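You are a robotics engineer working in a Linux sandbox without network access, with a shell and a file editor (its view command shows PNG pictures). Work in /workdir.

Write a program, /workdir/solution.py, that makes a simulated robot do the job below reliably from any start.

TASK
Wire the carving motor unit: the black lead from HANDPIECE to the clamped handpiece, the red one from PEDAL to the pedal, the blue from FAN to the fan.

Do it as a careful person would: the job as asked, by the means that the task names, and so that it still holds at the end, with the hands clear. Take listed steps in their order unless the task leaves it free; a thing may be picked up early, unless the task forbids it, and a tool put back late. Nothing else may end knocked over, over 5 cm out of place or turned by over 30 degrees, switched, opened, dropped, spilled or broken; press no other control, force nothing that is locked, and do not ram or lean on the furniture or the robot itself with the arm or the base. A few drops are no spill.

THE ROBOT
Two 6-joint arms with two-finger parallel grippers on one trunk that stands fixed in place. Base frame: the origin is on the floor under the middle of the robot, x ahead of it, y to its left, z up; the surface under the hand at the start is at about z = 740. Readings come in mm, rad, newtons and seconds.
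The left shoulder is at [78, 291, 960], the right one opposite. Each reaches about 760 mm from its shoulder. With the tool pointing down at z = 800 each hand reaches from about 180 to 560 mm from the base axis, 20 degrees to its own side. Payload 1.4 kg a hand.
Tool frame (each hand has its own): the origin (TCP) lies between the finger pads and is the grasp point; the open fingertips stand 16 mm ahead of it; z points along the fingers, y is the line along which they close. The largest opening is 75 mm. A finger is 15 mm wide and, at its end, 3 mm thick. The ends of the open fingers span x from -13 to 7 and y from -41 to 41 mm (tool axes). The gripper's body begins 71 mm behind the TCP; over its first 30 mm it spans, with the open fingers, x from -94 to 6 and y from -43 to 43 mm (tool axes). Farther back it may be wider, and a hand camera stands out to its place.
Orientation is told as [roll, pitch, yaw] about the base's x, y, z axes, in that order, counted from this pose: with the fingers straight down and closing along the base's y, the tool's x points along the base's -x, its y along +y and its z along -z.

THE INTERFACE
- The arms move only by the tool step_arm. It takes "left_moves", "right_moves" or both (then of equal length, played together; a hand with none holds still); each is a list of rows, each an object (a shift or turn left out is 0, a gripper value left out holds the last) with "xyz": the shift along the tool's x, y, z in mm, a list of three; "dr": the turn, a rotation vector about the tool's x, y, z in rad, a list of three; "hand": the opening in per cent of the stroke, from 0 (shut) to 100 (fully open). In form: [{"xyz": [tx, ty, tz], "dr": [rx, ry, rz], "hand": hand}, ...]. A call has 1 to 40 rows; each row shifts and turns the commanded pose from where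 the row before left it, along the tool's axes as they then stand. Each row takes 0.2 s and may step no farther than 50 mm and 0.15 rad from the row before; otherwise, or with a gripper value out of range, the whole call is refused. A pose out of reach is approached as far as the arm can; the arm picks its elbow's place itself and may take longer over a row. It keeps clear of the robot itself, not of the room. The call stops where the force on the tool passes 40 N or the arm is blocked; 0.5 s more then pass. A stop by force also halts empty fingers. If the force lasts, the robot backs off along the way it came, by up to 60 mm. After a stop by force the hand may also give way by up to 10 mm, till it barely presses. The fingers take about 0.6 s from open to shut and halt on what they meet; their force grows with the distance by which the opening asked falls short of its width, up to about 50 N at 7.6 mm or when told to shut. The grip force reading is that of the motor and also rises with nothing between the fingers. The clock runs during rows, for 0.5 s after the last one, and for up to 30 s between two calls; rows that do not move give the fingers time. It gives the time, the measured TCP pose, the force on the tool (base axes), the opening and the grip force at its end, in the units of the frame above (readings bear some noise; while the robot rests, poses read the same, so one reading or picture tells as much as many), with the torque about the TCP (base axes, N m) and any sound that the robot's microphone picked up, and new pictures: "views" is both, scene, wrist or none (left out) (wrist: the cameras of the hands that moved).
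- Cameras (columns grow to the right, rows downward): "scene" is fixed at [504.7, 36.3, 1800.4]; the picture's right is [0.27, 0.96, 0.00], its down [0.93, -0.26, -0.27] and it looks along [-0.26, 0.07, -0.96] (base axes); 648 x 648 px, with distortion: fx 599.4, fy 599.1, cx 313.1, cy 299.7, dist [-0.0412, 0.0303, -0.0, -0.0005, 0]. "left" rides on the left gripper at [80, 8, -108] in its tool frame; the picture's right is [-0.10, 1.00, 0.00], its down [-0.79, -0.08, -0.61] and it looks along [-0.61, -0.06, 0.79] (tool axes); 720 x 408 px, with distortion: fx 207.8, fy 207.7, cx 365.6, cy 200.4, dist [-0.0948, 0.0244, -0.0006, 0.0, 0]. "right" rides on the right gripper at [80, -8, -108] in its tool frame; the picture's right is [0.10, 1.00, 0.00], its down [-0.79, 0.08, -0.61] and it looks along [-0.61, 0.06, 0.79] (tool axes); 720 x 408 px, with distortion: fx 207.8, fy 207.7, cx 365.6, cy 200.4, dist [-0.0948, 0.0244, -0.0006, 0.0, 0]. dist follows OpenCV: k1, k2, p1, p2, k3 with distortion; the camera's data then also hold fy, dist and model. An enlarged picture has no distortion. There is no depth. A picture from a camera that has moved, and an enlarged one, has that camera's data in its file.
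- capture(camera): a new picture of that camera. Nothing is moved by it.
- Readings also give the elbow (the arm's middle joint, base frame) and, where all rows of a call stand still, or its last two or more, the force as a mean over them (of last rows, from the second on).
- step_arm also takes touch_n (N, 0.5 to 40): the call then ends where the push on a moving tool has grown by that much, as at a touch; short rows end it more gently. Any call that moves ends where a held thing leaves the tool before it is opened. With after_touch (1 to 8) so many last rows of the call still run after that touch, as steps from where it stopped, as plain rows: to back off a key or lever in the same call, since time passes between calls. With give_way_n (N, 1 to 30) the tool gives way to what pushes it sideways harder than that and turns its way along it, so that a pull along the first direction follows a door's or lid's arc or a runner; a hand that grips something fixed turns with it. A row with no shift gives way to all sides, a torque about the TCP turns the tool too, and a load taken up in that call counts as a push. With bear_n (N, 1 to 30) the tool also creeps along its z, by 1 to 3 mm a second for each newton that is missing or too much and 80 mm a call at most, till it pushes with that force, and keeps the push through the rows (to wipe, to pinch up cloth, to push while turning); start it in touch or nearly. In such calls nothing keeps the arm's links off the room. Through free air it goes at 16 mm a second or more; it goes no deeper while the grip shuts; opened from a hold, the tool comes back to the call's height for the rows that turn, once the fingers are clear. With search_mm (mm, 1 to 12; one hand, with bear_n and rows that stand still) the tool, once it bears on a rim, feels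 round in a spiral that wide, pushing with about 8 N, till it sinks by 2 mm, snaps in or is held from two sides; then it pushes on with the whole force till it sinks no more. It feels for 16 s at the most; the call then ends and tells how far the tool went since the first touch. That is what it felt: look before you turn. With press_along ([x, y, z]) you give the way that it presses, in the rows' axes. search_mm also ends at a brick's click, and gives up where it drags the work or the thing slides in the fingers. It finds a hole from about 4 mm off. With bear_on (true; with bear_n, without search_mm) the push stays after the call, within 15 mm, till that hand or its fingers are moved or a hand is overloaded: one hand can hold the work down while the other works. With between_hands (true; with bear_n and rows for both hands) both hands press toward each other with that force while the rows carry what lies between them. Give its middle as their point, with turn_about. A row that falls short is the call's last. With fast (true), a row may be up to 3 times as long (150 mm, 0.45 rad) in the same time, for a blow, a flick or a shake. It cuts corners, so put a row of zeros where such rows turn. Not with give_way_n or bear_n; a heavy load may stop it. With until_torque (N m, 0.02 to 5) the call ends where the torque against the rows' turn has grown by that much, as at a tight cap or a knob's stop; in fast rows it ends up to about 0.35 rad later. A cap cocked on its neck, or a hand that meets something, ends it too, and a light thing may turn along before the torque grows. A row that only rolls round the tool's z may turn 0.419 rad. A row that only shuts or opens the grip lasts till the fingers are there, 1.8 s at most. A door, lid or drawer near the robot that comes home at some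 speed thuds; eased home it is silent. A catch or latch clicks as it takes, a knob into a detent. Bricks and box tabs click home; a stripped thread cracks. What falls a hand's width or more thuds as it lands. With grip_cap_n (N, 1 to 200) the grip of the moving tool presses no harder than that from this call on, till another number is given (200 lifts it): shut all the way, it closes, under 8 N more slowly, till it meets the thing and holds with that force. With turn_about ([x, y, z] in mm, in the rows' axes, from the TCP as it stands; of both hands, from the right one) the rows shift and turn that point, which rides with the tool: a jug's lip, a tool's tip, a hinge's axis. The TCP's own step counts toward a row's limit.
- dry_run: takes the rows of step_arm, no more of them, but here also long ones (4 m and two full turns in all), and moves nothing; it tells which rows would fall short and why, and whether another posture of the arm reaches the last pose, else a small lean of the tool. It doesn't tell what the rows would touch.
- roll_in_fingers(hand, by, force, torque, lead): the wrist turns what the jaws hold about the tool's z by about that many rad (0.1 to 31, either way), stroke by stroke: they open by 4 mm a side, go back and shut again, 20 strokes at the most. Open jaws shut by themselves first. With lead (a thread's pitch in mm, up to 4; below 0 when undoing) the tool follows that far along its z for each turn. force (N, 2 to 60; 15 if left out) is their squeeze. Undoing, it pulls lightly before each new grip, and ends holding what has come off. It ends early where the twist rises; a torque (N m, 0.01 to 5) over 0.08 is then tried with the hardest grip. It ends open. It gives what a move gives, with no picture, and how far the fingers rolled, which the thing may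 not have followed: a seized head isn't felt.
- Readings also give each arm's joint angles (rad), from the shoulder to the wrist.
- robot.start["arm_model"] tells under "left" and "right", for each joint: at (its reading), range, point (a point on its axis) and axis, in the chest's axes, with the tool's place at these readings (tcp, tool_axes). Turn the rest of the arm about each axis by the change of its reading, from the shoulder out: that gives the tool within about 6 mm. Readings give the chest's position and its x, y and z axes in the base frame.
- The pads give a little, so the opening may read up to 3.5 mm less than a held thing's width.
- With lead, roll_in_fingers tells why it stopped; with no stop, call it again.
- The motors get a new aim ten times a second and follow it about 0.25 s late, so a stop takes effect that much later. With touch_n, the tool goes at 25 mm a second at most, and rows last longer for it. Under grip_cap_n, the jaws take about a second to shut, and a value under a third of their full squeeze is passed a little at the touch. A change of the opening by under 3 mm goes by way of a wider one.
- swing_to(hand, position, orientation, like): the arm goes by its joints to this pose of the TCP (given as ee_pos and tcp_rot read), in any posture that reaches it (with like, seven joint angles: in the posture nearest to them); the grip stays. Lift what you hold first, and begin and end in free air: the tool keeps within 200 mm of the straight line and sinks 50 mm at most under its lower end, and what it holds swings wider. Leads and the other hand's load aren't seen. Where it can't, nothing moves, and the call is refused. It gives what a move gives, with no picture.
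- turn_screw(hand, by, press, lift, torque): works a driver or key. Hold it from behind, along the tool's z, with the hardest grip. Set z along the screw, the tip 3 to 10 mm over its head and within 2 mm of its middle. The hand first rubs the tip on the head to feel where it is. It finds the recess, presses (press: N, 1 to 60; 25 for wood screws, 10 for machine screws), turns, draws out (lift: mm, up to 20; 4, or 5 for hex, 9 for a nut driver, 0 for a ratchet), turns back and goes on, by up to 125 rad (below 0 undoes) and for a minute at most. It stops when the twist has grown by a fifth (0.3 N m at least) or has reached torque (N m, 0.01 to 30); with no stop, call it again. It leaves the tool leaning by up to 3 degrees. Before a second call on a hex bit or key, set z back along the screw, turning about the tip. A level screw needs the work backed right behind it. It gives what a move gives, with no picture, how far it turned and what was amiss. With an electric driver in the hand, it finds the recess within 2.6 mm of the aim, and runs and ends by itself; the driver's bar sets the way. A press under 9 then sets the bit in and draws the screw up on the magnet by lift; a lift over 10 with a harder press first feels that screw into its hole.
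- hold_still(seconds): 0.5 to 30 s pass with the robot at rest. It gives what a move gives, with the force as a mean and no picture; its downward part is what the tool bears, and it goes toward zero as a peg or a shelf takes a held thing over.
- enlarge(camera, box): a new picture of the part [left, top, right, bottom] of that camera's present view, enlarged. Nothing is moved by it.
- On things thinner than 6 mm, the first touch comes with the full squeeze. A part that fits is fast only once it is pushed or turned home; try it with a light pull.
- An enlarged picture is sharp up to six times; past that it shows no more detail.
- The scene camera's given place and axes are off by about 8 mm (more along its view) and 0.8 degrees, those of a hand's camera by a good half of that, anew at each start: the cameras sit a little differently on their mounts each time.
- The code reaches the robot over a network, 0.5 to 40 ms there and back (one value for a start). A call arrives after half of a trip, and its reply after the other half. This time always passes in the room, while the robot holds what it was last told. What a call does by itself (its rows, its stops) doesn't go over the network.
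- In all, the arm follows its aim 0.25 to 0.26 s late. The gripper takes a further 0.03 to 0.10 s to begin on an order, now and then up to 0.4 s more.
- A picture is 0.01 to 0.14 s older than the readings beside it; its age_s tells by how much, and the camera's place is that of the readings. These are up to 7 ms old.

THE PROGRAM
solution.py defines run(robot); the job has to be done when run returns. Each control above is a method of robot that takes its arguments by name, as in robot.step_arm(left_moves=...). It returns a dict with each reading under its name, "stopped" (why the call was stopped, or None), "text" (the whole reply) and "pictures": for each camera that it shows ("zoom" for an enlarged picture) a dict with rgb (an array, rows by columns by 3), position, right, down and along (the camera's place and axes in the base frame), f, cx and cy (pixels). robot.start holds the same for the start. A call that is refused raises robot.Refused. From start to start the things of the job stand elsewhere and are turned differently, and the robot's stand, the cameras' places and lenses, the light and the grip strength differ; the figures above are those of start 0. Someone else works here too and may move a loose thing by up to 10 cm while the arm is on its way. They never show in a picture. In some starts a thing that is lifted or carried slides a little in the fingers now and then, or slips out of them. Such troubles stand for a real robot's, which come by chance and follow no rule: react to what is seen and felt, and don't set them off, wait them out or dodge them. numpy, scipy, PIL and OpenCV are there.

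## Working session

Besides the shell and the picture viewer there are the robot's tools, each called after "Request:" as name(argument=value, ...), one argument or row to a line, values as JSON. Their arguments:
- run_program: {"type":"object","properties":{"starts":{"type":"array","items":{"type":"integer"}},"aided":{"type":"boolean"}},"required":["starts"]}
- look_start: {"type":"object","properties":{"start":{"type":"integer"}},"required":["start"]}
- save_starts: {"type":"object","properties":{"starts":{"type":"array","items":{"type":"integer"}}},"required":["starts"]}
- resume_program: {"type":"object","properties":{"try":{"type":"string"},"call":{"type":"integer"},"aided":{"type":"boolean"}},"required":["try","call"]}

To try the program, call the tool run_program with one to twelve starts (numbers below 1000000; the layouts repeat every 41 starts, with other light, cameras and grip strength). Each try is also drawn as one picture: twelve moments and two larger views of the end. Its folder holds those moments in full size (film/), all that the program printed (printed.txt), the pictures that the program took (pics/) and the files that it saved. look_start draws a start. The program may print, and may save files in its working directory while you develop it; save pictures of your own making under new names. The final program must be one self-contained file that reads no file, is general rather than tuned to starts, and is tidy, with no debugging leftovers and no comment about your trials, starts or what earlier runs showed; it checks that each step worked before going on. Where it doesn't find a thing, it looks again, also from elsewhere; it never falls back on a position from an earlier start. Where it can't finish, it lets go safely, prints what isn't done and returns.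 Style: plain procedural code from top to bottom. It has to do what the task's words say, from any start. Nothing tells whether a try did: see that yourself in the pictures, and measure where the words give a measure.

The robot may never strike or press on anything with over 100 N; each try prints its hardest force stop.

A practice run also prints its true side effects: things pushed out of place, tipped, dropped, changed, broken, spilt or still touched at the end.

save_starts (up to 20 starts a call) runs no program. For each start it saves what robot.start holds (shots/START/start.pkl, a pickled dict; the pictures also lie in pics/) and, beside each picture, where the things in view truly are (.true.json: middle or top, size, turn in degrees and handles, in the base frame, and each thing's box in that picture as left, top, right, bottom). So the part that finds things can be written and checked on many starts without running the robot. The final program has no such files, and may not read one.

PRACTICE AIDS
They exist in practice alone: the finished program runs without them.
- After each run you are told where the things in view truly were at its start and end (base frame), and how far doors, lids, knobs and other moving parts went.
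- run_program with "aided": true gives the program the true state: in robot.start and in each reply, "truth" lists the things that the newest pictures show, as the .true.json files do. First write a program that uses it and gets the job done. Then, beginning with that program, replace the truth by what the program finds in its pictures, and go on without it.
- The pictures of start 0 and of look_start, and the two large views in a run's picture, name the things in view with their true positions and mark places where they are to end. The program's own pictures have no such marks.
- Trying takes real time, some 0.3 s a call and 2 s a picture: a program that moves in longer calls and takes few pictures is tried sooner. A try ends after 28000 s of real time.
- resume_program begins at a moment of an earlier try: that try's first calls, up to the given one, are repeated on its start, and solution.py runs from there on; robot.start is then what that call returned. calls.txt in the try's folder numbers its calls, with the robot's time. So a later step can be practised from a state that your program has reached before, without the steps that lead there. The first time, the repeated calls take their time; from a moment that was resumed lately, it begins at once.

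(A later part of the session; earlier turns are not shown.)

Request:
run_program(
  starts=[46,47,9,11,13,15,16,18],
  aided=true,
)

```text
start 46: the program ran to its end; ended at 576 s after 375 calls; force stops 0; side effects: none; picture: runs/019_start46/film.png
truly, at the start (base frame, mm): red lead middle [378.0, -210.0, 743.0]; red plug middle [297.0, -6.0, 751.0], turned 168.0 degrees; red plug middle [398.0, -437.0, 747.0], turned 16.0 degrees; blue lead middle [340.0, 104.0, 743.0]; blue plug middle [310.0, 332.0, 747.0], turned 152.0 degrees; blue plug middle [360.0, -126.0, 748.0], turned -89.0 degrees; black lead middle [287.0, -55.0, 743.0]; black plug middle [279.0, 175.0, 747.0], turned -160.0 degrees; black plug middle [295.0, -284.0, 747.0], turned 75.0 degrees; clamped handpiece middle [504.0, -200.0, 772.0], turned -90.0 degrees; speed pedal middle [516.0, -340.0, 765.0], turned -90.0 degrees; carving motor unit middle [521.0, 10.0, 800.0], turned -90.0 degrees; dust fan middle [529.0, 270.0, 837.0], turned -90.0 degrees
truly, at the end (base frame, mm): red lead middle [337.0, -204.0, 752.0]; red plug middle [443.0, -68.0, 779.0], turned -11.0 degrees; red plug middle [434.0, -340.0, 762.0], turned 180.0 degrees; blue lead middle [332.0, 162.0, 753.0]; blue plug middle [458.0, 235.0, 771.0], turned -2.0 degrees; blue plug middle [443.0, 88.0, 778.0], turned 174.0 degrees; black lead middle [315.0, -95.0, 758.0]; black plug middle [443.0, 10.0, 779.0], turned -32.0 degrees; black plug middle [410.0, -200.0, 784.0], turned 167.0 degrees; gold ball burr middle [325.0, 495.0, 770.0], turned -90.0 degrees; blue taper burr middle [325.0, 535.0, 771.0], turned -90.0 degrees; collet spindle middle [325.0, 575.0, 789.0], turned -90.0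 degrees; burr block middle [325.0, 535.0, 750.0], turned -90.0 degrees; ribbed lock ring middle [170.0, 500.0, 755.0], turned -90.0 degrees; nose tip middle [200.0, 575.0, 745.0], turned -90.0 degrees; dust fan middle [529.0, 270.0, 837.0], turned -90.0 degrees
t=576 maps 9 presses [3, 1, 1, 1, 1, 1]
real 824 s, cpu 28 s, pics 72

start 47: the program ran to its end; ended at 719 s after 423 calls; force stops 0; side effects: none; picture: runs/019_start47/film.png
truly, at the start (base frame, mm): red lead middle [390.0, -148.0, 743.0]; red plug middle [363.0, 81.0, 747.0], turned 113.0 degrees; red plug middle [417.0, -376.0, 747.0], turned 129.0 degrees; blue lead middle [345.0, 69.0, 743.0]; blue plug middle [290.0, 292.0, 747.0], turned 70.0 degrees; blue plug middle [413.0, -150.0, 748.0], turned -69.0 degrees; black lead middle [291.0, -137.0, 743.0]; black plug middle [298.0, 92.0, 747.0], turned 91.0 degrees; black plug middle [283.0, -367.0, 747.0], turned 35.0 degrees; clamped handpiece middle [505.0, -250.0, 772.0], turned -90.0 degrees; carving motor unit middle [522.0, -40.0, 800.0], turned -90.0 degrees; speed pedal middle [517.0, -390.0, 765.0], turned -90.0 degrees; dust fan middle [529.0, 220.0, 837.0], turned -90.0 degrees
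truly, at the end (base frame, mm): red lead middle [348.0, -228.0, 756.0]; red plug middle [443.0, -117.0, 780.0], turned -76.0 degrees; red plug middle [433.0, -389.0, 763.0], turned 150.0 degrees; blue lead middle [288.0, 131.0, 713.0]; blue plug middle [456.0, 183.0, 772.0], turned -86.0 degrees; blue plug middle [230.0, 120.0, 527.0], turned 166.0 degrees; black lead middle [315.0, -144.0, 762.0]; black plug middle [444.0, -40.0, 780.0], turned -22.0 degrees; black plug middle [410.0, -249.0, 785.0], turned -156.0 degrees; gold ball burr middle [325.0, 445.0, 770.0], turned -90.0 degrees; blue taper burr middle [325.0, 485.0, 771.0], turned -90.0 degrees; collet spindle middle [325.0, 525.0, 789.0], turned -90.0 degrees; burr block middle [325.0, 485.0, 750.0], turned -90.0 degrees; nose tip middle [200.0, 525.0, 745.0], turned -90.0 degrees; speed pedal middle [518.0, -390.0, 765.0], turned -90.0 degrees; dust fan middle [528.0, 220.0, 837.0], turned -90.0 degrees
Not done: no plug is in the socket FAN
t=719 maps 19 presses [1, 1, 1, 1, 0, 1]
real 970 s, cpu 55 s, pics 101

start 9: the program ran to its end; ended at 451 s after 295 calls; force stops 0; side effects: none; picture: runs/019_start9/film.png
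truly, at the start (base frame, mm): red lead middle [428.0, -69.0, 743.0]; red plug middle [393.0, 158.0, 747.0], turned 13.0 degrees; red plug middle [463.0, -296.0, 747.0], turned 30.0 degrees; blue lead middle [467.0, 249.0, 743.0]; blue plug middle [481.0, 478.0, 747.0], turned 100.0 degrees; blue plug middle [454.0, 19.0, 747.0], turned 115.0 degrees; black lead middle [355.0, -19.0, 743.0]; black plug middle [344.0, 210.0, 747.0], turned 95.0 degrees; black plug middle [365.0, -249.0, 747.0], turned 39.0 degrees; carving motor unit middle [571.0, 110.0, 800.0], turned -90.0 degrees; clamped handpiece middle [554.0, -100.0, 772.0], turned -90.0 degrees; dust fan middle [579.0, 370.0, 837.0], turned -90.0 degrees; speed pedal middle [566.0, -240.0, 765.0], turned -90.0 degrees
truly, at the end (base frame, mm): red lead middle [387.0, -107.0, 752.0]; red plug middle [493.0, 32.0, 779.0], turned -1.0 degrees; red plug middle [485.0, -240.0, 763.0], turned -156.0 degrees; blue lead middle [382.0, 272.0, 758.0]; blue plug middle [509.0, 335.0, 771.0], turned -16.0 degrees; blue plug middle [493.0, 188.0, 779.0], turned -90.0 degrees; black lead middle [365.0, 4.0, 758.0]; black plug middle [493.0, 110.0, 779.0], turned 6.0 degrees; black plug middle [460.0, -101.0, 784.0], turned 166.0 degrees; gold ball burr middle [375.0, 595.0, 770.0], turned -90.0 degrees; blue taper burr middle [375.0, 635.0, 771.0], turned -90.0 degrees; lantern post middle [247.0, -700.0, 810.0], turned 0.0 degrees; lantern post middle [293.0, -700.0, 810.0], turned 0.0 degrees; pierced panel middle [410.0, -650.0, 794.0], turned 0.0 degrees; burr block middle [375.0, 635.0, 750.0], turned -90.0 degrees; collet spindle middle [375.0, 675.0, 789.0], turned -90.0 degrees
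t=450 maps 8 presses [1, 1, 1, 1, 1, 1]
real 656 s, cpu 21 s, pics 62

start 11: the program ran to its end; ended at 484 s after 316 calls; force stops 0; side effects: none; picture: runs/019_start11/film.png
truly, at the start (base frame, mm): red lead middle [380.0, -158.0, 744.0]; red plug middle [317.0, 62.0, 748.0], turned -69.0 degrees; red plug middle [415.0, -384.0, 747.0], turned 13.0 degrees; blue lead middle [355.0, 9.0, 743.0]; blue plug middle [332.0, 238.0, 747.0], turned -86.0 degrees; blue plug middle [376.0, -219.0, 747.0], turned 88.0 degrees; black lead middle [325.0, -102.0, 743.0]; black plug middle [293.0, 125.0, 747.0], turned 116.0 degrees; black plug middle [359.0, -330.0, 747.0], turned 88.0 degrees; gold ball burr middle [325.0, 445.0, 770.0], turned -90.0 degrees; dust fan middle [529.0, 220.0, 837.0], turned -90.0 degrees; blue taper burr middle [325.0, 485.0, 771.0], turned -90.0 degrees; speed pedal middle [516.0, -390.0, 765.0], turned -90.0 degrees; burr block middle [325.0, 485.0, 750.0], turned -90.0 degrees; clamped handpiece middle [504.0, -250.0, 772.0], turned -90.0 degrees; collet spindle middle [325.0, 525.0, 789.0], turned -90.0 degrees
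truly, at the end (base frame, mm): red lead middle [337.0, -256.0, 753.0]; red plug middle [445.0, -118.0, 780.0], turned -23.0 degrees; red plug middle [434.0, -390.0, 762.0], turned 172.0 degrees; blue lead middle [332.0, 120.0, 758.0]; blue plug middle [458.0, 185.0, 771.0], turned -3.0 degrees; blue plug middle [445.0, 38.0, 780.0], turned -90.0 degrees; black lead middle [316.0, -144.0, 758.0]; black plug middle [444.0, -40.0, 779.0], turned -4.0 degrees; black plug middle [410.0, -250.0, 785.0], turned -167.0 degrees; gold ball burr middle [325.0, 445.0, 770.0], turned -90.0 degrees; blue taper burr middle [325.0, 485.0, 771.0], turned -90.0 degrees; collet spindle middle [325.0, 525.0, 789.0], turned -90.0 degrees; ribbed lock ring middle [170.0, 450.0, 755.0], turned -90.0 degrees; burr block middle [325.0, 485.0, 750.0], turned -90.0 degrees; speed pedal middle [517.0, -390.0, 765.0], turned -90.0 degrees; dust fan middle [529.0, 220.0, 837.0], turned -90.0 degrees
t=484 maps 8 presses [1, 1, 1, 1, 1, 1]
real 680 s, cpu 24 s, pics 68

start 13: the program ran to its end; ended at 488 s after 314 calls; force stops 0; side effects: none; picture: runs/019_start13/film.png
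truly, at the start (base frame, mm): red lead middle [378.0, -87.0, 745.0]; red plug middle [413.0, 138.0, 748.0], turned -99.0 degrees; red plug middle [354.0, -313.0, 747.0], turned -70.0 degrees; blue lead middle [379.0, 214.0, 743.0]; blue plug middle [382.0, 444.0, 747.0], turned 97.0 degrees; blue plug middle [364.0, -15.0, 747.0], turned 39.0 degrees; black lead middle [388.0, -20.0, 743.0]; black plug middle [406.0, 208.0, 747.0], turned 14.0 degrees; black plug middle [374.0, -248.0, 747.0], turned 6.0 degrees; carving motor unit middle [521.0, 110.0, 800.0], turned -90.0 degrees; clamped handpiece middle [504.0, -100.0, 772.0], turned -90.0 degrees; dust fan middle [529.0, 370.0, 837.0], turned -90.0 degrees; speed pedal middle [516.0, -240.0, 765.0], turned -90.0 degrees
truly, at the end (base frame, mm): red lead middle [336.0, -104.0, 754.0]; red plug middle [444.0, 32.0, 780.0], turned 2.0 degrees; red plug middle [434.0, -240.0, 762.0], turned -167.0 degrees; blue lead middle [332.0, 271.0, 758.0]; blue plug middle [459.0, 335.0, 771.0], turned -15.0 degrees; blue plug middle [443.0, 188.0, 780.0], turned -90.0 degrees; black lead middle [332.0, -1.0, 758.0]; black plug middle [443.0, 110.0, 779.0], turned -2.0 degrees; black plug middle [410.0, -101.0, 785.0], turned 156.0 degrees; gold ball burr middle [325.0, 595.0, 770.0], turned -90.0 degrees; dust fan middle [530.0, 370.0, 837.0], turned -90.0 degrees; blue taper burr middle [325.0, 635.0, 771.0], turned -90.0 degrees; ribbed lock ring middle [170.0, 600.0, 755.0], turned -90.0 degrees; pierced panel middle [360.0, -650.0, 794.0], turned 0.0 degrees; burr block middle [325.0, 635.0, 750.0], turned -90.0 degrees; lantern post middle [243.0, -700.0, 810.0], turned 0.0 degrees
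t=488 maps 8 presses [1, 1, 1, 1, 1, 1]
real 694 s, cpu 26 s, pics 66

start 15: the program ran to its end; ended at 573 s after 371 calls; force stops 0; side effects: none; picture: runs/019_start15/film.png
truly, at the start (base frame, mm): red lead middle [380.0, -37.0, 743.0]; red plug middle [432.0, 186.0, 747.0], turned 20.0 degrees; red plug middle [348.0, -265.0, 747.0], turned -44.0 degrees; blue lead middle [376.0, 247.0, 744.0]; blue plug middle [348.0, 474.0, 747.0], turned -41.0 degrees; blue plug middle [411.0, 21.0, 748.0], turned -83.0 degrees; black lead middle [351.0, 47.0, 743.0]; black plug middle [422.0, 263.0, 747.0], turned -135.0 degrees; black plug middle [289.0, -172.0, 747.0], turned -86.0 degrees; carving motor unit middle [521.0, 110.0, 800.0], turned -90.0 degrees; dust fan middle [529.0, 370.0, 837.0], turned -90.0 degrees; clamped handpiece middle [505.0, -100.0, 772.0], turned -90.0 degrees; speed pedal middle [517.0, -240.0, 765.0], turned -90.0 degrees
truly, at the end (base frame, mm): red lead middle [356.0, -73.0, 759.0]; red plug middle [443.0, 33.0, 780.0], turned 61.0 degrees; red plug middle [434.0, -239.0, 763.0], turned 141.0 degrees; blue lead middle [332.0, 260.0, 756.0]; blue plug middle [458.0, 335.0, 772.0], turned 9.0 degrees; blue plug middle [443.0, 188.0, 780.0], turned -164.0 degrees; black lead middle [316.0, 11.0, 757.0]; black plug middle [443.0, 110.0, 779.0], turned 14.0 degrees; black plug middle [410.0, -99.0, 784.0], turned -168.0 degrees; gold ball burr middle [325.0, 595.0, 770.0], turned -90.0 degrees; dust fan middle [529.0, 370.0, 837.0], turned -90.0 degrees; blue taper burr middle [325.0, 635.0, 771.0], turned -90.0 degrees; pierced panel middle [360.0, -650.0, 794.0], turned 0.0 degrees; burr block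 middle [325.0, 635.0, 750.0], turned -90.0 degrees; lantern post middle [243.0, -700.0, 810.0], turned 0.0 degrees; collet spindle middle [325.0, 675.0, 789.0], turned -90.0 degrees
t=573 maps 14 presses [1, 1, 1, 1, 1, 1]
real 819 s, cpu 39 s, pics 84

start 16: the program ran to its end; ended at 580 s after 366 calls; force stops 0; side effects: none; picture: runs/019_start16/film.png
truly, at the start (base frame, mm): red lead middle [430.0, 25.0, 743.0]; red plug middle [477.0, 249.0, 747.0], turned 86.0 degrees; red plug middle [383.0, -200.0, 747.0], turned 80.0 degrees; blue lead middle [423.0, 214.0, 744.0]; blue plug middle [398.0, 442.0, 747.0], turned 82.0 degrees; blue plug middle [473.0, -9.0, 748.0], turned -71.0 degrees; black lead middle [439.0, 132.0, 743.0]; black plug middle [469.0, 359.0, 747.0], turned -80.0 degrees; black plug middle [429.0, -96.0, 747.0], turned -82.0 degrees; lantern post middle [293.0, -650.0, 810.0], turned 0.0 degrees; lantern post middle [247.0, -650.0, 810.0], turned 0.0 degrees; pierced panel middle [410.0, -600.0, 794.0], turned 0.0 degrees; pierced panel middle [410.0, -630.0, 794.0], turned 0.0 degrees; ribbed lock ring middle [220.0, 650.0, 755.0], turned -90.0 degrees; gold ball burr middle [375.0, 645.0, 770.0], turned -90.0 degrees; pierced panel middle [410.0, -660.0, 794.0], turned 0.0 degrees
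truly, at the end (base frame, mm): red lead middle [408.0, -21.0, 761.0]; red plug middle [492.0, 83.0, 780.0], turned -38.0 degrees; red plug middle [483.0, -190.0, 763.0], turned 139.0 degrees; blue lead middle [383.0, 313.0, 754.0]; blue plug middle [508.0, 385.0, 771.0], turned 4.0 degrees; blue plug middle [494.0, 239.0, 779.0], turned 171.0 degrees; black lead middle [365.0, 61.0, 758.0]; black plug middle [494.0, 161.0, 779.0], turned 11.0 degrees; black plug middle [460.0, -48.0, 785.0], turned -108.0 degrees; lantern post middle [247.0, -650.0, 810.0], turned 0.0 degrees; lantern post middle [293.0, -650.0, 810.0], turned 0.0 degrees; pierced panel middle [410.0, -600.0, 794.0], turned 0.0 degrees; pierced panel middle [410.0, -630.0, 794.0], turned 0.0 degrees; gold ball burr middle [375.0, 645.0, 770.0], turned -90.0 degrees; ribbed lock ring middle [220.0, 650.0, 755.0], turned -90.0 degrees; pierced panel middle [410.0, -660.0, 794.0], turned 0.0 degrees
t=580 maps 13 presses [1, 1, 1, 1, 1, 1]
real 783 s, cpu 37 s, pics 82

start 18: the program ran to its end; ended at 542 s after 357 calls; force stops 0; side effects: none; picture: runs/019_start18/film.png
truly, at the start (base frame, mm): red lead middle [388.0, -98.0, 743.0]; red plug middle [385.0, 132.0, 747.0], turned -56.0 degrees; red plug middle [393.0, -327.0, 747.0], turned -48.0 degrees; blue lead middle [410.0, 142.0, 743.0]; blue plug middle [393.0, 371.0, 748.0], turned 97.0 degrees; blue plug middle [403.0, -88.0, 747.0], turned 12.0 degrees; black lead middle [456.0, 99.0, 743.0]; black plug middle [403.0, 317.0, 753.0], turned 139.0 degrees; black plug middle [453.0, -130.0, 747.0], turned 28.0 degrees; clamped handpiece middle [554.0, -100.0, 772.0], turned -90.0 degrees; carving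 motor unit middle [571.0, 110.0, 800.0], turned -90.0 degrees; speed pedal middle [566.0, -240.0, 765.0], turned -90.0 degrees; dust fan middle [579.0, 370.0, 837.0], turned -90.0 degrees
truly, at the end (base frame, mm): red lead middle [387.0, -105.0, 752.0]; red plug middle [493.0, 32.0, 779.0], turned -7.0 degrees; red plug middle [485.0, -240.0, 763.0], turned 156.0 degrees; blue lead middle [383.0, 271.0, 760.0]; blue plug middle [509.0, 335.0, 772.0], turned -63.0 degrees; blue plug middle [493.0, 188.0, 780.0], turned -90.0 degrees; black lead middle [365.0, 8.0, 758.0]; black plug middle [493.0, 110.0, 780.0], turned -75.0 degrees; black plug middle [460.0, -100.0, 784.0], turned 160.0 degrees; gold ball burr middle [375.0, 595.0, 770.0], turned -90.0 degrees; blue taper burr middle [375.0, 635.0, 771.0], turned -90.0 degrees; pierced panel middle [410.0, -650.0, 794.0], turned 0.0 degrees; lantern post middle [247.0, -700.0, 810.0], turned 0.0 degrees; lantern post middle [293.0, -700.0, 810.0], turned 0.0 degrees; burr block middle [375.0, 635.0, 750.0], turned -90.0 degrees; collet spindle middle [375.0, 675.0, 789.0], turned -90.0 degrees
t=542 maps 8 presses [1, 1, 1, 1, 1, 3]
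real 739 s, cpu 26 s, pics 70
```

```bash
cd /workdir && wc -l src/*.py && cat build.sh && cat src/a_base.py
```

```text
  421 src/a_base.py
  117 src/b_calib.py
  117 src/c_sockets.py
  172 src/d_plugs.py
   52 src/dev.py
   32 src/devtrace.py
  199 src/e_plan.py
  225 src/f_handle.py
   20 src/x_collect.py
   19 src/x_exp.py
   20 src/x_resume.py
   22 src/y_setup.py
   51 src/z_main.py
 1467 total
cd /workdir; cat src/[a-w]_*.py src/y_setup.py src/z_main.py > solution.py
if [ "$1" != final ]; then cat src/dev.py >> solution.py; else python - <<'P'
s=open('/workdir/solution.py').read().rstrip()+'\n'; open('/workdir/solution.py','w').write(s)
P
fi
"""Wire the carving motor unit: black to the handpiece, red to the pedal, blue to the fan.

The arms first calibrate themselves on the room's straight edges, their own fingertips and the
sockets.  Then, plug by plug: map the bench, grip a plug with the hand leaning back (after laying
it elsewhere if need be), aim it by the hand camera and press it in until it snaps.
Lengths are in mm.  The bench frame has x toward the devices and z up.
"""
import itertools

import cv2
import numpy as np
from scipy import ndimage
from scipy.optimize import least_squares
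from scipy.sparse.csgraph import connected_components, dijkstra
from scipy.spatial import cKDTree, distance_matrix
from scipy.spatial.transform import Rotation

SIDE = {"left": 1, "right": -1}
OTHER = {"left": "right", "right": "left"}
X, Y, Z = np.eye(3)
BENCH = 740.0

# The job, and the measures of its things.
LEADS = {"black": ("HANDPIECE", "handpiece"), "red": ("PEDAL", "pedal"), "blue": ("FAN", "fan")}
ORDER = [name for pair in LEADS.values() for name in pair]
SOCKET_HEIGHT = {"HANDPIECE": 41.0, "PEDAL": 41.0, "FAN": 41.0, "handpiece": 46.0, "pedal": 25.0, "fan": 32.5}
PLUG_HALF = np.array([15.0, 7.5, 7.5])
PIN = 10.0
LEAD_REACH = 370.0
# How far away the other plug trails over the bench when one is held so high.
TRAIL, TRAIL_HEIGHT = [260, 295, 370, 410], [310, 280, 200, 140]

# The robot.
JOINTS = [0, 1, 3, 4, 5, 6]
FINGERS_DOWN = np.diag([-1.0, 1.0, -1.0])
STROKE = 75.0
OPEN = 28.0
TIP_X, TIP_Z = 7.0, 16.0
GRIP_HEIGHT = 5.5
SHOULDER_SLAB = ([-200, -420, 600], [163, 420, 850])
FRICTION_LAG = np.array([0.008, 0.015, 0.014, 0.013, 0.011, 0.011])
STIFFNESS = 1000 * np.array([80, 80, 80, 13, 10, 10])
# Expected size of an arm's errors: joint zeros, camera place, camera turn, base turn, base place.
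ERROR_SPREAD = np.r_[np.radians([1.5, 1.5, 1.5, 4, 4, 4]), [3] * 3, np.radians([0.4] * 3 + [1] * 3), [5] * 3]

# The way of working.
NOSE_UP = 2.0
STEEPEST = 57.0
CARRY = BENCH + 140
VIEW_SHIFTS = [(0, 0, 0), (-20, 60, 0), (15, -60, 15)]
SIGHTING_PLACES = [(-20, 27, 32), (-20, -27, 32), (-35, 40, 55), (-35, -40, 55)]
AIMS = [(1, 1), (1, 4.5), (-2, 1), (4, 1), (1, -2.5)]
PRESSES = [(4, 0), (8, 0), (12, 0), (15, 0), (15, 5), (17, 10), (19, 5), (19, -4)]
ROUNDS = 18

state = {}


# ---------------------------------------------------------------- kinematics

def turn(vector):
    return Rotation.from_rotvec(vector).as_matrix()


def turn_vector(matrix):
    return Rotation.from_matrix(matrix).as_rotvec()


def unit(vector):
    return vector / np.linalg.norm(vector, axis=-1, keepdims=True)


def heading(yaw):
    return np.array([np.cos(np.radians(yaw)), np.sin(np.radians(yaw)), 0.0])


def bearing(vector):
    return np.degrees(np.arctan2(vector[..., 1], vector[..., 0]))


def attitude(lean, yaw=0.0, roll=0.0):
    """Tool axes with the fingers raised by lean toward the heading yaw, rolled about it (degrees)."""
    angles = np.stack(np.broadcast_arrays(-lean, roll, yaw), -1)
    return Rotation.from_euler("yxz", angles, degrees=True).as_matrix() @ FINGERS_DOWN


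def chain(hand, angles, errors=None):
    """TCP, tool axes, joint points and joint axes for rows of joint readings."""
    model = state["model"][hand]
    errors = state["errors"][hand] if errors is None else errors
    angles = np.atleast_2d(angles) + errors[:6] - model["at"]
    base = turn(errors[12:15])
    axes = np.tile(base, (len(angles), 1, 1))
    shift = np.tile(model["point"][0] - base @ model["point"][0] + errors[15:18], (len(angles), 1))
    points, directions = [], []
    for point, direction, angle in zip(model["point"], model["axis"], angles.T[:, :, None, None]):
        points.append(axes @ point + shift)
        directions.append(axes @ direction)
        cross = np.cross(np.eye(3), direction)
        axes = axes @ (np.eye(3) + np.sin(angle) * cross + (1 - np.cos(angle)) * (cross @ cross))
        shift = points[-1] - axes @ point
    return axes @ model["tcp"] + shift, axes @ model["tool"], np.stack(points, 1), np.stack(directions, 1)


def jacobian(tcp, points, directions):
    return np.concatenate([np.cross(directions, tcp[:, None] - points), directions], 2).transpose(0, 2, 1)


def postures(hand, places, attitudes):
    """Joint readings nearest to the given tool poses, and whether each pose is reached."""
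    model = state["model"][hand]
    places, attitudes = np.reshape(places, (-1, 3)), np.reshape(attitudes, (-1, 3, 3))
    low, high = (model["range"] + [0.06, -0.06]).T
    away = places - model["point"][0]
    angles = np.tile([0.0, 0.4, 2.0, 0.5, 1.57, 0.0], (len(places), 1))
    angles[:, 0] = np.arctan2(away[:, 1], away[:, 0]) * model["axis"][0][2]
    weight = np.r_[[0.01] * 3, [1.0] * 3]
    free = np.ones_like(angles)
    for _ in range(30):
        tcp, axes, points, directions = chain(hand, angles)
        miss = np.c_[places - tcp, turn_vector(attitudes @ axes.transpose(0, 2, 1))] * weight
        if np.abs(miss).max() < 1e-4:
            break
        slope = jacobian(tcp, points, directions) * weight[:, None]
        pull = np.einsum("nij,ni->nj", slope, miss)
        free = ~((angles <= low) & (pull < 0) | (angles >= high) & (pull > 0))
        slope = slope * free[:, None]
        step = np.linalg.solve(slope.transpose(0, 2, 1) @ slope + 0.003 * np.eye(6), (pull * free)[..., None])[..., 0]
        angles = np.clip(angles + step / np.maximum(1, np.abs(step).max(1, keepdims=True) / 0.4), low, high)
    return angles, np.abs(miss).max(1) < 0.005


def tool_pose(hand):
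    tcp, axes, _, _ = chain(hand, state["angles"][hand])
    return tcp[0], axes[0]


def read_pose(hand):
    reply = state["reply"]
    return np.array(reply[hand + "_ee_pos"]), Rotation.from_euler("xyz", reply[hand + "_tcp_rot"]).as_matrix() @ FINGERS_DOWN


def mount(hand, errors=None):
    """Place and axes of the hand's camera in the tool frame."""
    errors = state["errors"][hand] if errors is None else errors
    place, axes = state["mount"][hand]
    return place + errors[6:9], turn(errors[9:12]) @ axes


def camera_poses(hand, angles, errors=None):
    tcp, axes, _, _ = chain(hand, angles, errors)
    place, camera = mount(hand, errors)
    return tcp + axes @ place, axes @ camera


def tip_depth(axes, gap):
    """How far the lowest corner of the fingertips lies under the TCP."""
    return np.abs(axes[..., 2, :]) @ [TIP_X, gap / 2 + 2, TIP_Z]


# ---------------------------------------------------------------- clearance

def hand_spheres(gap):
    """Spheres (x, y, z, radius in the tool frame) that outline the fingers, gripper and camera."""
    spheres = []
    for side in (1, -1):
        rear = [(7, 3, 16), (7, 9, -8), (7, 22, -45), (7, 23, -62)]
        middle = [(-7, 3, 16), (-15, 9, -8), (-45, 22, -60)]
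        for edge in (rear, middle, np.linspace((-13, 3, 16), (-94, 12, -55), 5)):
            for a, b in zip(edge, edge[1:]):
                spheres += [(x, side * (gap / 2 + y), z, 0) for x, y, z in np.linspace(a, b, 4)]
        spheres += [(x, side * 37, -77, 7) for x in np.linspace(2, -84, 6)]
    spheres += [(-42, 0, z, 33) for z in (-110, -135, -165)] + [(-74, 0, -100, 20), (-74, 0, -125, 20)]
    spheres += [(x, 0, -118, 12) for x in (10, 35, 60)] + [(93, y, -118, 16) for y in (-8, 8)]
    return np.array(spheres, float)


def clearance(hand, angles, gap, boxes):
    """For each posture, the least distance from the hand and wrist to the boxes (low, high)."""
    tcp, axes, points, directions = chain(hand, angles)
    spheres = hand_spheres(gap)
    wrist = tcp + axes @ [-43.0, 0.0, -166.0]
    outward = directions[:, 4] * SIDE[hand]
    arm = [wrist + outward * 45, wrist + outward * 62, points[:, 3], points[:, 3] * 0.75 + points[:, 2] * 0.25]
    centres = np.concatenate([tcp[:, None] + spheres[:, :3] @ axes.transpose(0, 2, 1), np.stack(arm, 1)], 1)
    radii = np.r_[spheres[:, 3], 36, 34, 48, 42]
    least = np.full(len(tcp), 1000.0)
    for low, high in boxes:
        beyond = np.maximum(low - centres, centres - high)
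        distance = np.linalg.norm(np.maximum(beyond, 0), axis=2) + np.minimum(beyond.max(2), 0)
        least = np.minimum(least, (distance - radii).min(1))
    return least


def device_boxes():
    """The devices with their trays, placed by their sockets."""
    sockets = state["sockets"]
    if len(sockets) < 6:
        return []
    middle = np.mean([sockets[pair[0]] for pair in LEADS.values()], axis=0)
    shapes = [(middle, 0, 125, -115, 115, 120), (middle, 35, 90, -80, -20, 136), (middle, -11, 125, -127, 127, 3),
              (sockets["fan"], -2, 110, -40, 110, 194), (sockets["fan"], -11, 110, -52, 122, 3),
              (sockets["pedal"], 0, 135, -45, 45, 50), (sockets["pedal"], -11, 135, -57, 57, 3),
              (sockets["handpiece"], 45, 160, -20, 20, 66), (sockets["handpiece"], 22, 160, -40, 40, 12),
              (sockets["handpiece"], 13, 160, -50, 50, 3)]
    boxes = [([at[0] + near, at[1] + right, BENCH - 20], [at[0] + far, at[1] + left, BENCH + top])
             for at, near, far, right, left, top in shapes]
    return boxes + [(sockets["handpiece"] - [0, 14, 14], sockets["handpiece"] + [150, 14, 14])]


def obstacles():
    """What the hands keep clear of: the robot's shelf, the devices, and the plugs in them with their raised cable ends."""
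    filled = [state["sockets"][name] for name in state["plugged"]]
    return ([SHOULDER_SLAB] + device_boxes() + [(at - [42, 9, 9], at + [0, 9, 9]) for at in filled]
            + [(at - [85, 6, 50], at + [0, 6, 0]) for at in filled])


# ---------------------------------------------------------------- motion

def note(reply):
    state["reply"] = reply
    state["sounds"] += str(reply.get("heard", ""))
    for hand in SIDE:
        state["angles"][hand] = np.array(reply[hand + "_joint angles"])[JOINTS]
    return reply


def finger_gap(hand):
    return state["reply"][hand + "_finger_gap"]


def step(hand, rows, **options):
    """One call of step_arm.  False if it ended early or fell short."""
    reply = note(state["robot"].step_arm(**{hand + "_moves": rows}, **options))
    upset = SIDE if reply["stopped"] else [hand] if "out of reach" in reply["text"] else []
    for each in upset:
        state["aim"][each], state["command"][each], state["aim_known"][each] = read_pose(each), state["angles"][each], False
    return not upset


def command(hand, path, gap=None, rest=2, **options):
    """Command the joint postures of the path, one row each, then let the arm settle."""
    rows = []
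    place, axes = state["aim"][hand]
    for goal, goal_axes in zip(*chain(hand, path, np.zeros(18))[:2]):
        spin = turn_vector(axes.T @ goal_axes)
        parts = int(max(np.linalg.norm(goal - place) / 49, np.linalg.norm(spin) / 0.148)) + 1
        for _ in range(parts):
            rows.append({"xyz": (axes.T @ (goal - place) / parts).tolist(), "dr": (spin / parts).tolist()})
            axes = axes @ turn(spin / parts)
        place = goal
    if gap is not None:
        rows[0]["hand"] = 100 * gap / STROKE
    rows += [{}] * rest
    state["aim"][hand] = place, axes
    state["command"][hand] = path[-1]
    return all(step(hand, rows[first:first + 40], **options) for first in range(0, len(rows), 40))


def follow(hand, path, **options):
    """Go through the postures, commanding each joint ahead by the lag that its friction causes."""
    lag = state["lag"][hand]
    drift, led = np.zeros(6), []
    for before, angles in zip(np.vstack([state["angles"][hand], path]), path):
        drift = np.clip(drift + (angles - before) / 0.005, -1, 1)
        led.append(angles + drift * np.where(drift > 0, lag[0], lag[1]))
    travelled = np.abs(path[-1] - state["angles"][hand])
    arrived = command(hand, np.array(led), **options)
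    if arrived and tool_pose(hand)[0][2] > BENCH + 25:
        seen = np.clip((led[-1] - state["angles"][hand]) * drift, 0, 0.05)
        for way, moved in enumerate((drift == 1, drift == -1)):
            lag[way] += 0.25 * (seen - lag[way]) * (moved & (travelled > 0.03))
    return arrived


def line_path(hand, poses, pace):
    """Postures along straight lines through the poses, about pace apart and easing at the end."""
    places = np.array([tool_pose(hand)[0]] + [place for place, _ in poses])
    attitudes = np.array([tool_pose(hand)[1]] + [axes for _, axes in poses])
    spins = turn_vector(attitudes[1:] @ attitudes[:-1].transpose(0, 2, 1))
    lengths = np.maximum(np.linalg.norm(np.diff(places, axis=0), axis=1) / pace, np.linalg.norm(spins, axis=1) / 0.125)
    marks = np.r_[0, np.cumsum(lengths + 1e-6)]
    left = np.r_[np.arange(0.75, marks[-1], 1.0)[::-1], min(0.2, marks[-1] / 2), 0]
    along = np.interp(marks[-1] - left, marks, np.arange(len(marks)))
    leg = np.minimum(along.astype(int), len(spins) - 1)
    share = (along - leg)[:, None]
    return postures(hand, places[leg] * (1 - share) + places[leg + 1] * share, turn(spins[leg] * share) @ attitudes[leg])[0]


def move(hand, place, axes, pace=20, **options):
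    return follow(hand, line_path(hand, [(place, axes)], pace), **options)


def travel(hand, place, axes, floor=BENCH + 90, pace=40, gap=None):
    """Go to a pose by the lowest clear way that crosses the bench no lower than floor."""
    start, start_axes = tool_pose(hand)
    if np.linalg.norm(place - start) < 8 and np.linalg.norm(turn_vector(axes @ start_axes.T)) < 0.05 and gap is None:
        return True
    width = max(finger_gap(hand), gap or 0)
    best = None
    for rise, back in itertools.product((0, 30, 70, 120), (0, 40, -40, 90)):
        over = [np.r_[end[:2], max(end[2], floor + rise)] for end in (start, place)]
        poses = [(over[0], start_axes), (over[0] - back * X, start_axes), (over[1] - back * X, axes), (over[1], axes)]
        path = line_path(hand, poses + [(place, axes)], pace)
        room = clearance(hand, np.vstack([state["angles"][hand], (path[1:] + path[:-1]) / 2, path]), width, obstacles())
        spare = room.min() - min(15, room[0] - 1, room[-1] - 1)
        if best is None or spare > best[0]:
            best = spare, path
        if spare >= 0:
            break
    arrived = follow(hand, best[1], gap=gap)
    if not state["aim_known"][hand] and clearance(hand, state["angles"][hand], width, obstacles())[0] > 25:
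        renew_aim(hand)
    return arrived


def carry(hand, place, axes, pace):
    """Take a plug to a pose, the higher the farther it goes, so that its cable doesn't shove the other plug."""
    distance = np.linalg.norm((place - tool_pose(hand)[0])[:2])
    travel(hand, place, axes, floor=min(CARRY, BENCH + 30 + 0.55 * distance), pace=pace)


def tip_height(hand):
    tcp, axes = tool_pose(hand)
    return tcp[2] - tip_depth(axes, 2 * PLUG_HALF[1]) - BENCH


def touch_down(hand, place, axes):
    """Lower the hand by small steps, from just over place, till the fingertips rest lightly on something."""
    move(hand, place + 4 * Z, axes, pace=6)
    path, _ = postures(hand, place + np.outer(np.arange(4, -21, -3), Z), [axes] * 9)
    path += state["command"][hand] - path[0]
    for higher, lower in zip(path, path[1:]):
        before = tip_height(hand)
        if not command(hand, [lower], rest=1):
            return bool(state["reply"]["stopped"])
        if before - tip_height(hand) < 1.3:
            return command(hand, [higher], rest=0)
    return False


def renew_aim(hand):
    """Make the commanded pose known again by swinging to where the hand is."""
    reply, pose = state["reply"], read_pose(hand)
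    try:
        note(state["robot"].swing_to(hand=hand, position=reply[hand + "_ee_pos"], orientation=reply[hand + "_tcp_rot"]))
    except state["robot"].Refused:
        return
    state["aim"][hand], state["aim_known"][hand] = pose, True


def set_gap(hand, gap):
    for _ in range(3):
        step(hand, [{"hand": 100 * gap / STROKE}, {}, {}])
        if not state["reply"]["stopped"]:
            break
    return finger_gap(hand)


def park(hand):
    travel(hand, np.array([265.0, SIDE[hand] * 420, BENCH + 235]), attitude(5))


# ---------------------------------------------------------------- pictures

def to_pixels(picture, points):
    """Pixels of points given in the camera's axes."""
    depth = np.maximum(points[..., 2], 1e-3)
    x, y = points[..., 0] / depth, points[..., 1] / depth
    k1, k2, p1, p2, k3 = picture.get("dist", np.zeros(5))
    r2 = x * x + y * y
    gain = 1 + r2 * (k1 + r2 * (k2 + r2 * k3))
    x, y = x * gain + 2 * p1 * x * y + p2 * (r2 + 2 * x * x), y * gain + p1 * (r2 + 2 * y * y) + 2 * p2 * x * y
    return np.stack([x * picture["f"] + picture["cx"], y * picture.get("fy", picture["f"]) + picture["cy"]], -1)


def to_rays(picture, pixels):
    matrix = np.array([[picture["f"], 0, picture["cx"]], [0, picture.get("fy", picture["f"]), picture["cy"]], [0, 0, 1]])
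    flat = cv2.undistortPointsIter(np.array(pixels, float).reshape(-1, 1, 2), matrix, picture.get("dist"), None, None,
                                   (cv2.TERM_CRITERIA_COUNT, 40, 0))[:, 0]
    return unit(np.c_[flat, np.ones(len(flat))])


def shoot(hand, points=None):
    """A picture from the hand's camera: the whole view, or enlarged on the given points."""
    if points is None:
        picture = state["robot"].capture(camera=hand)["pictures"][hand]
    else:
        lens = state["lens"][hand]
        size = np.array(lens["rgb"].shape[1::-1])
        place, axes = camera_poses(hand, state["angles"][hand])
        pixels = np.clip(to_pixels(lens, (np.asarray(points) - place[0]) @ axes[0]), 0, size)
        half = size * np.clip((np.ptp(pixels, axis=0) / size).max(), 1 / 6, 0.7) / 2
        middle = np.clip((pixels.min(0) + pixels.max(0)) / 2, half, size - half)
        box = [int(edge) for edge in np.r_[middle - half, middle + half]]
        picture = state["robot"].enlarge(camera=hand, box=box)["pictures"]["zoom"]
    return dict(picture, hand=hand, angles=state["angles"][hand])


def corners(middle, half):
    return middle + np.array(list(itertools.product((-1, 1), repeat=3))) * half


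def viewpoint(picture):
    place, axes = camera_poses(picture["hand"], picture["angles"])
    return place[0], axes[0]


def grid(origin, down, rows, across, columns):
    return origin + np.asarray(rows)[:, None, None] * down + np.asarray(columns)[None, :, None] * across


def sample(picture, points, camera=None):
    """The picture's colours at a grid of points, and which of the points it shows."""
    place, axes = camera or viewpoint(picture)
    pixels = np.clip(to_pixels(picture, (points - place) @ axes), -9, 9999).astype(np.float32)
    shown = ((pixels > 0) & (pixels < np.array(picture["rgb"].shape[1::-1]) - 1)).all(-1)
    colours = cv2.remap(picture["rgb"], pixels, None, cv2.INTER_LINEAR, borderMode=cv2.BORDER_REPLICATE)
    return colours.astype(np.float32), shown
```

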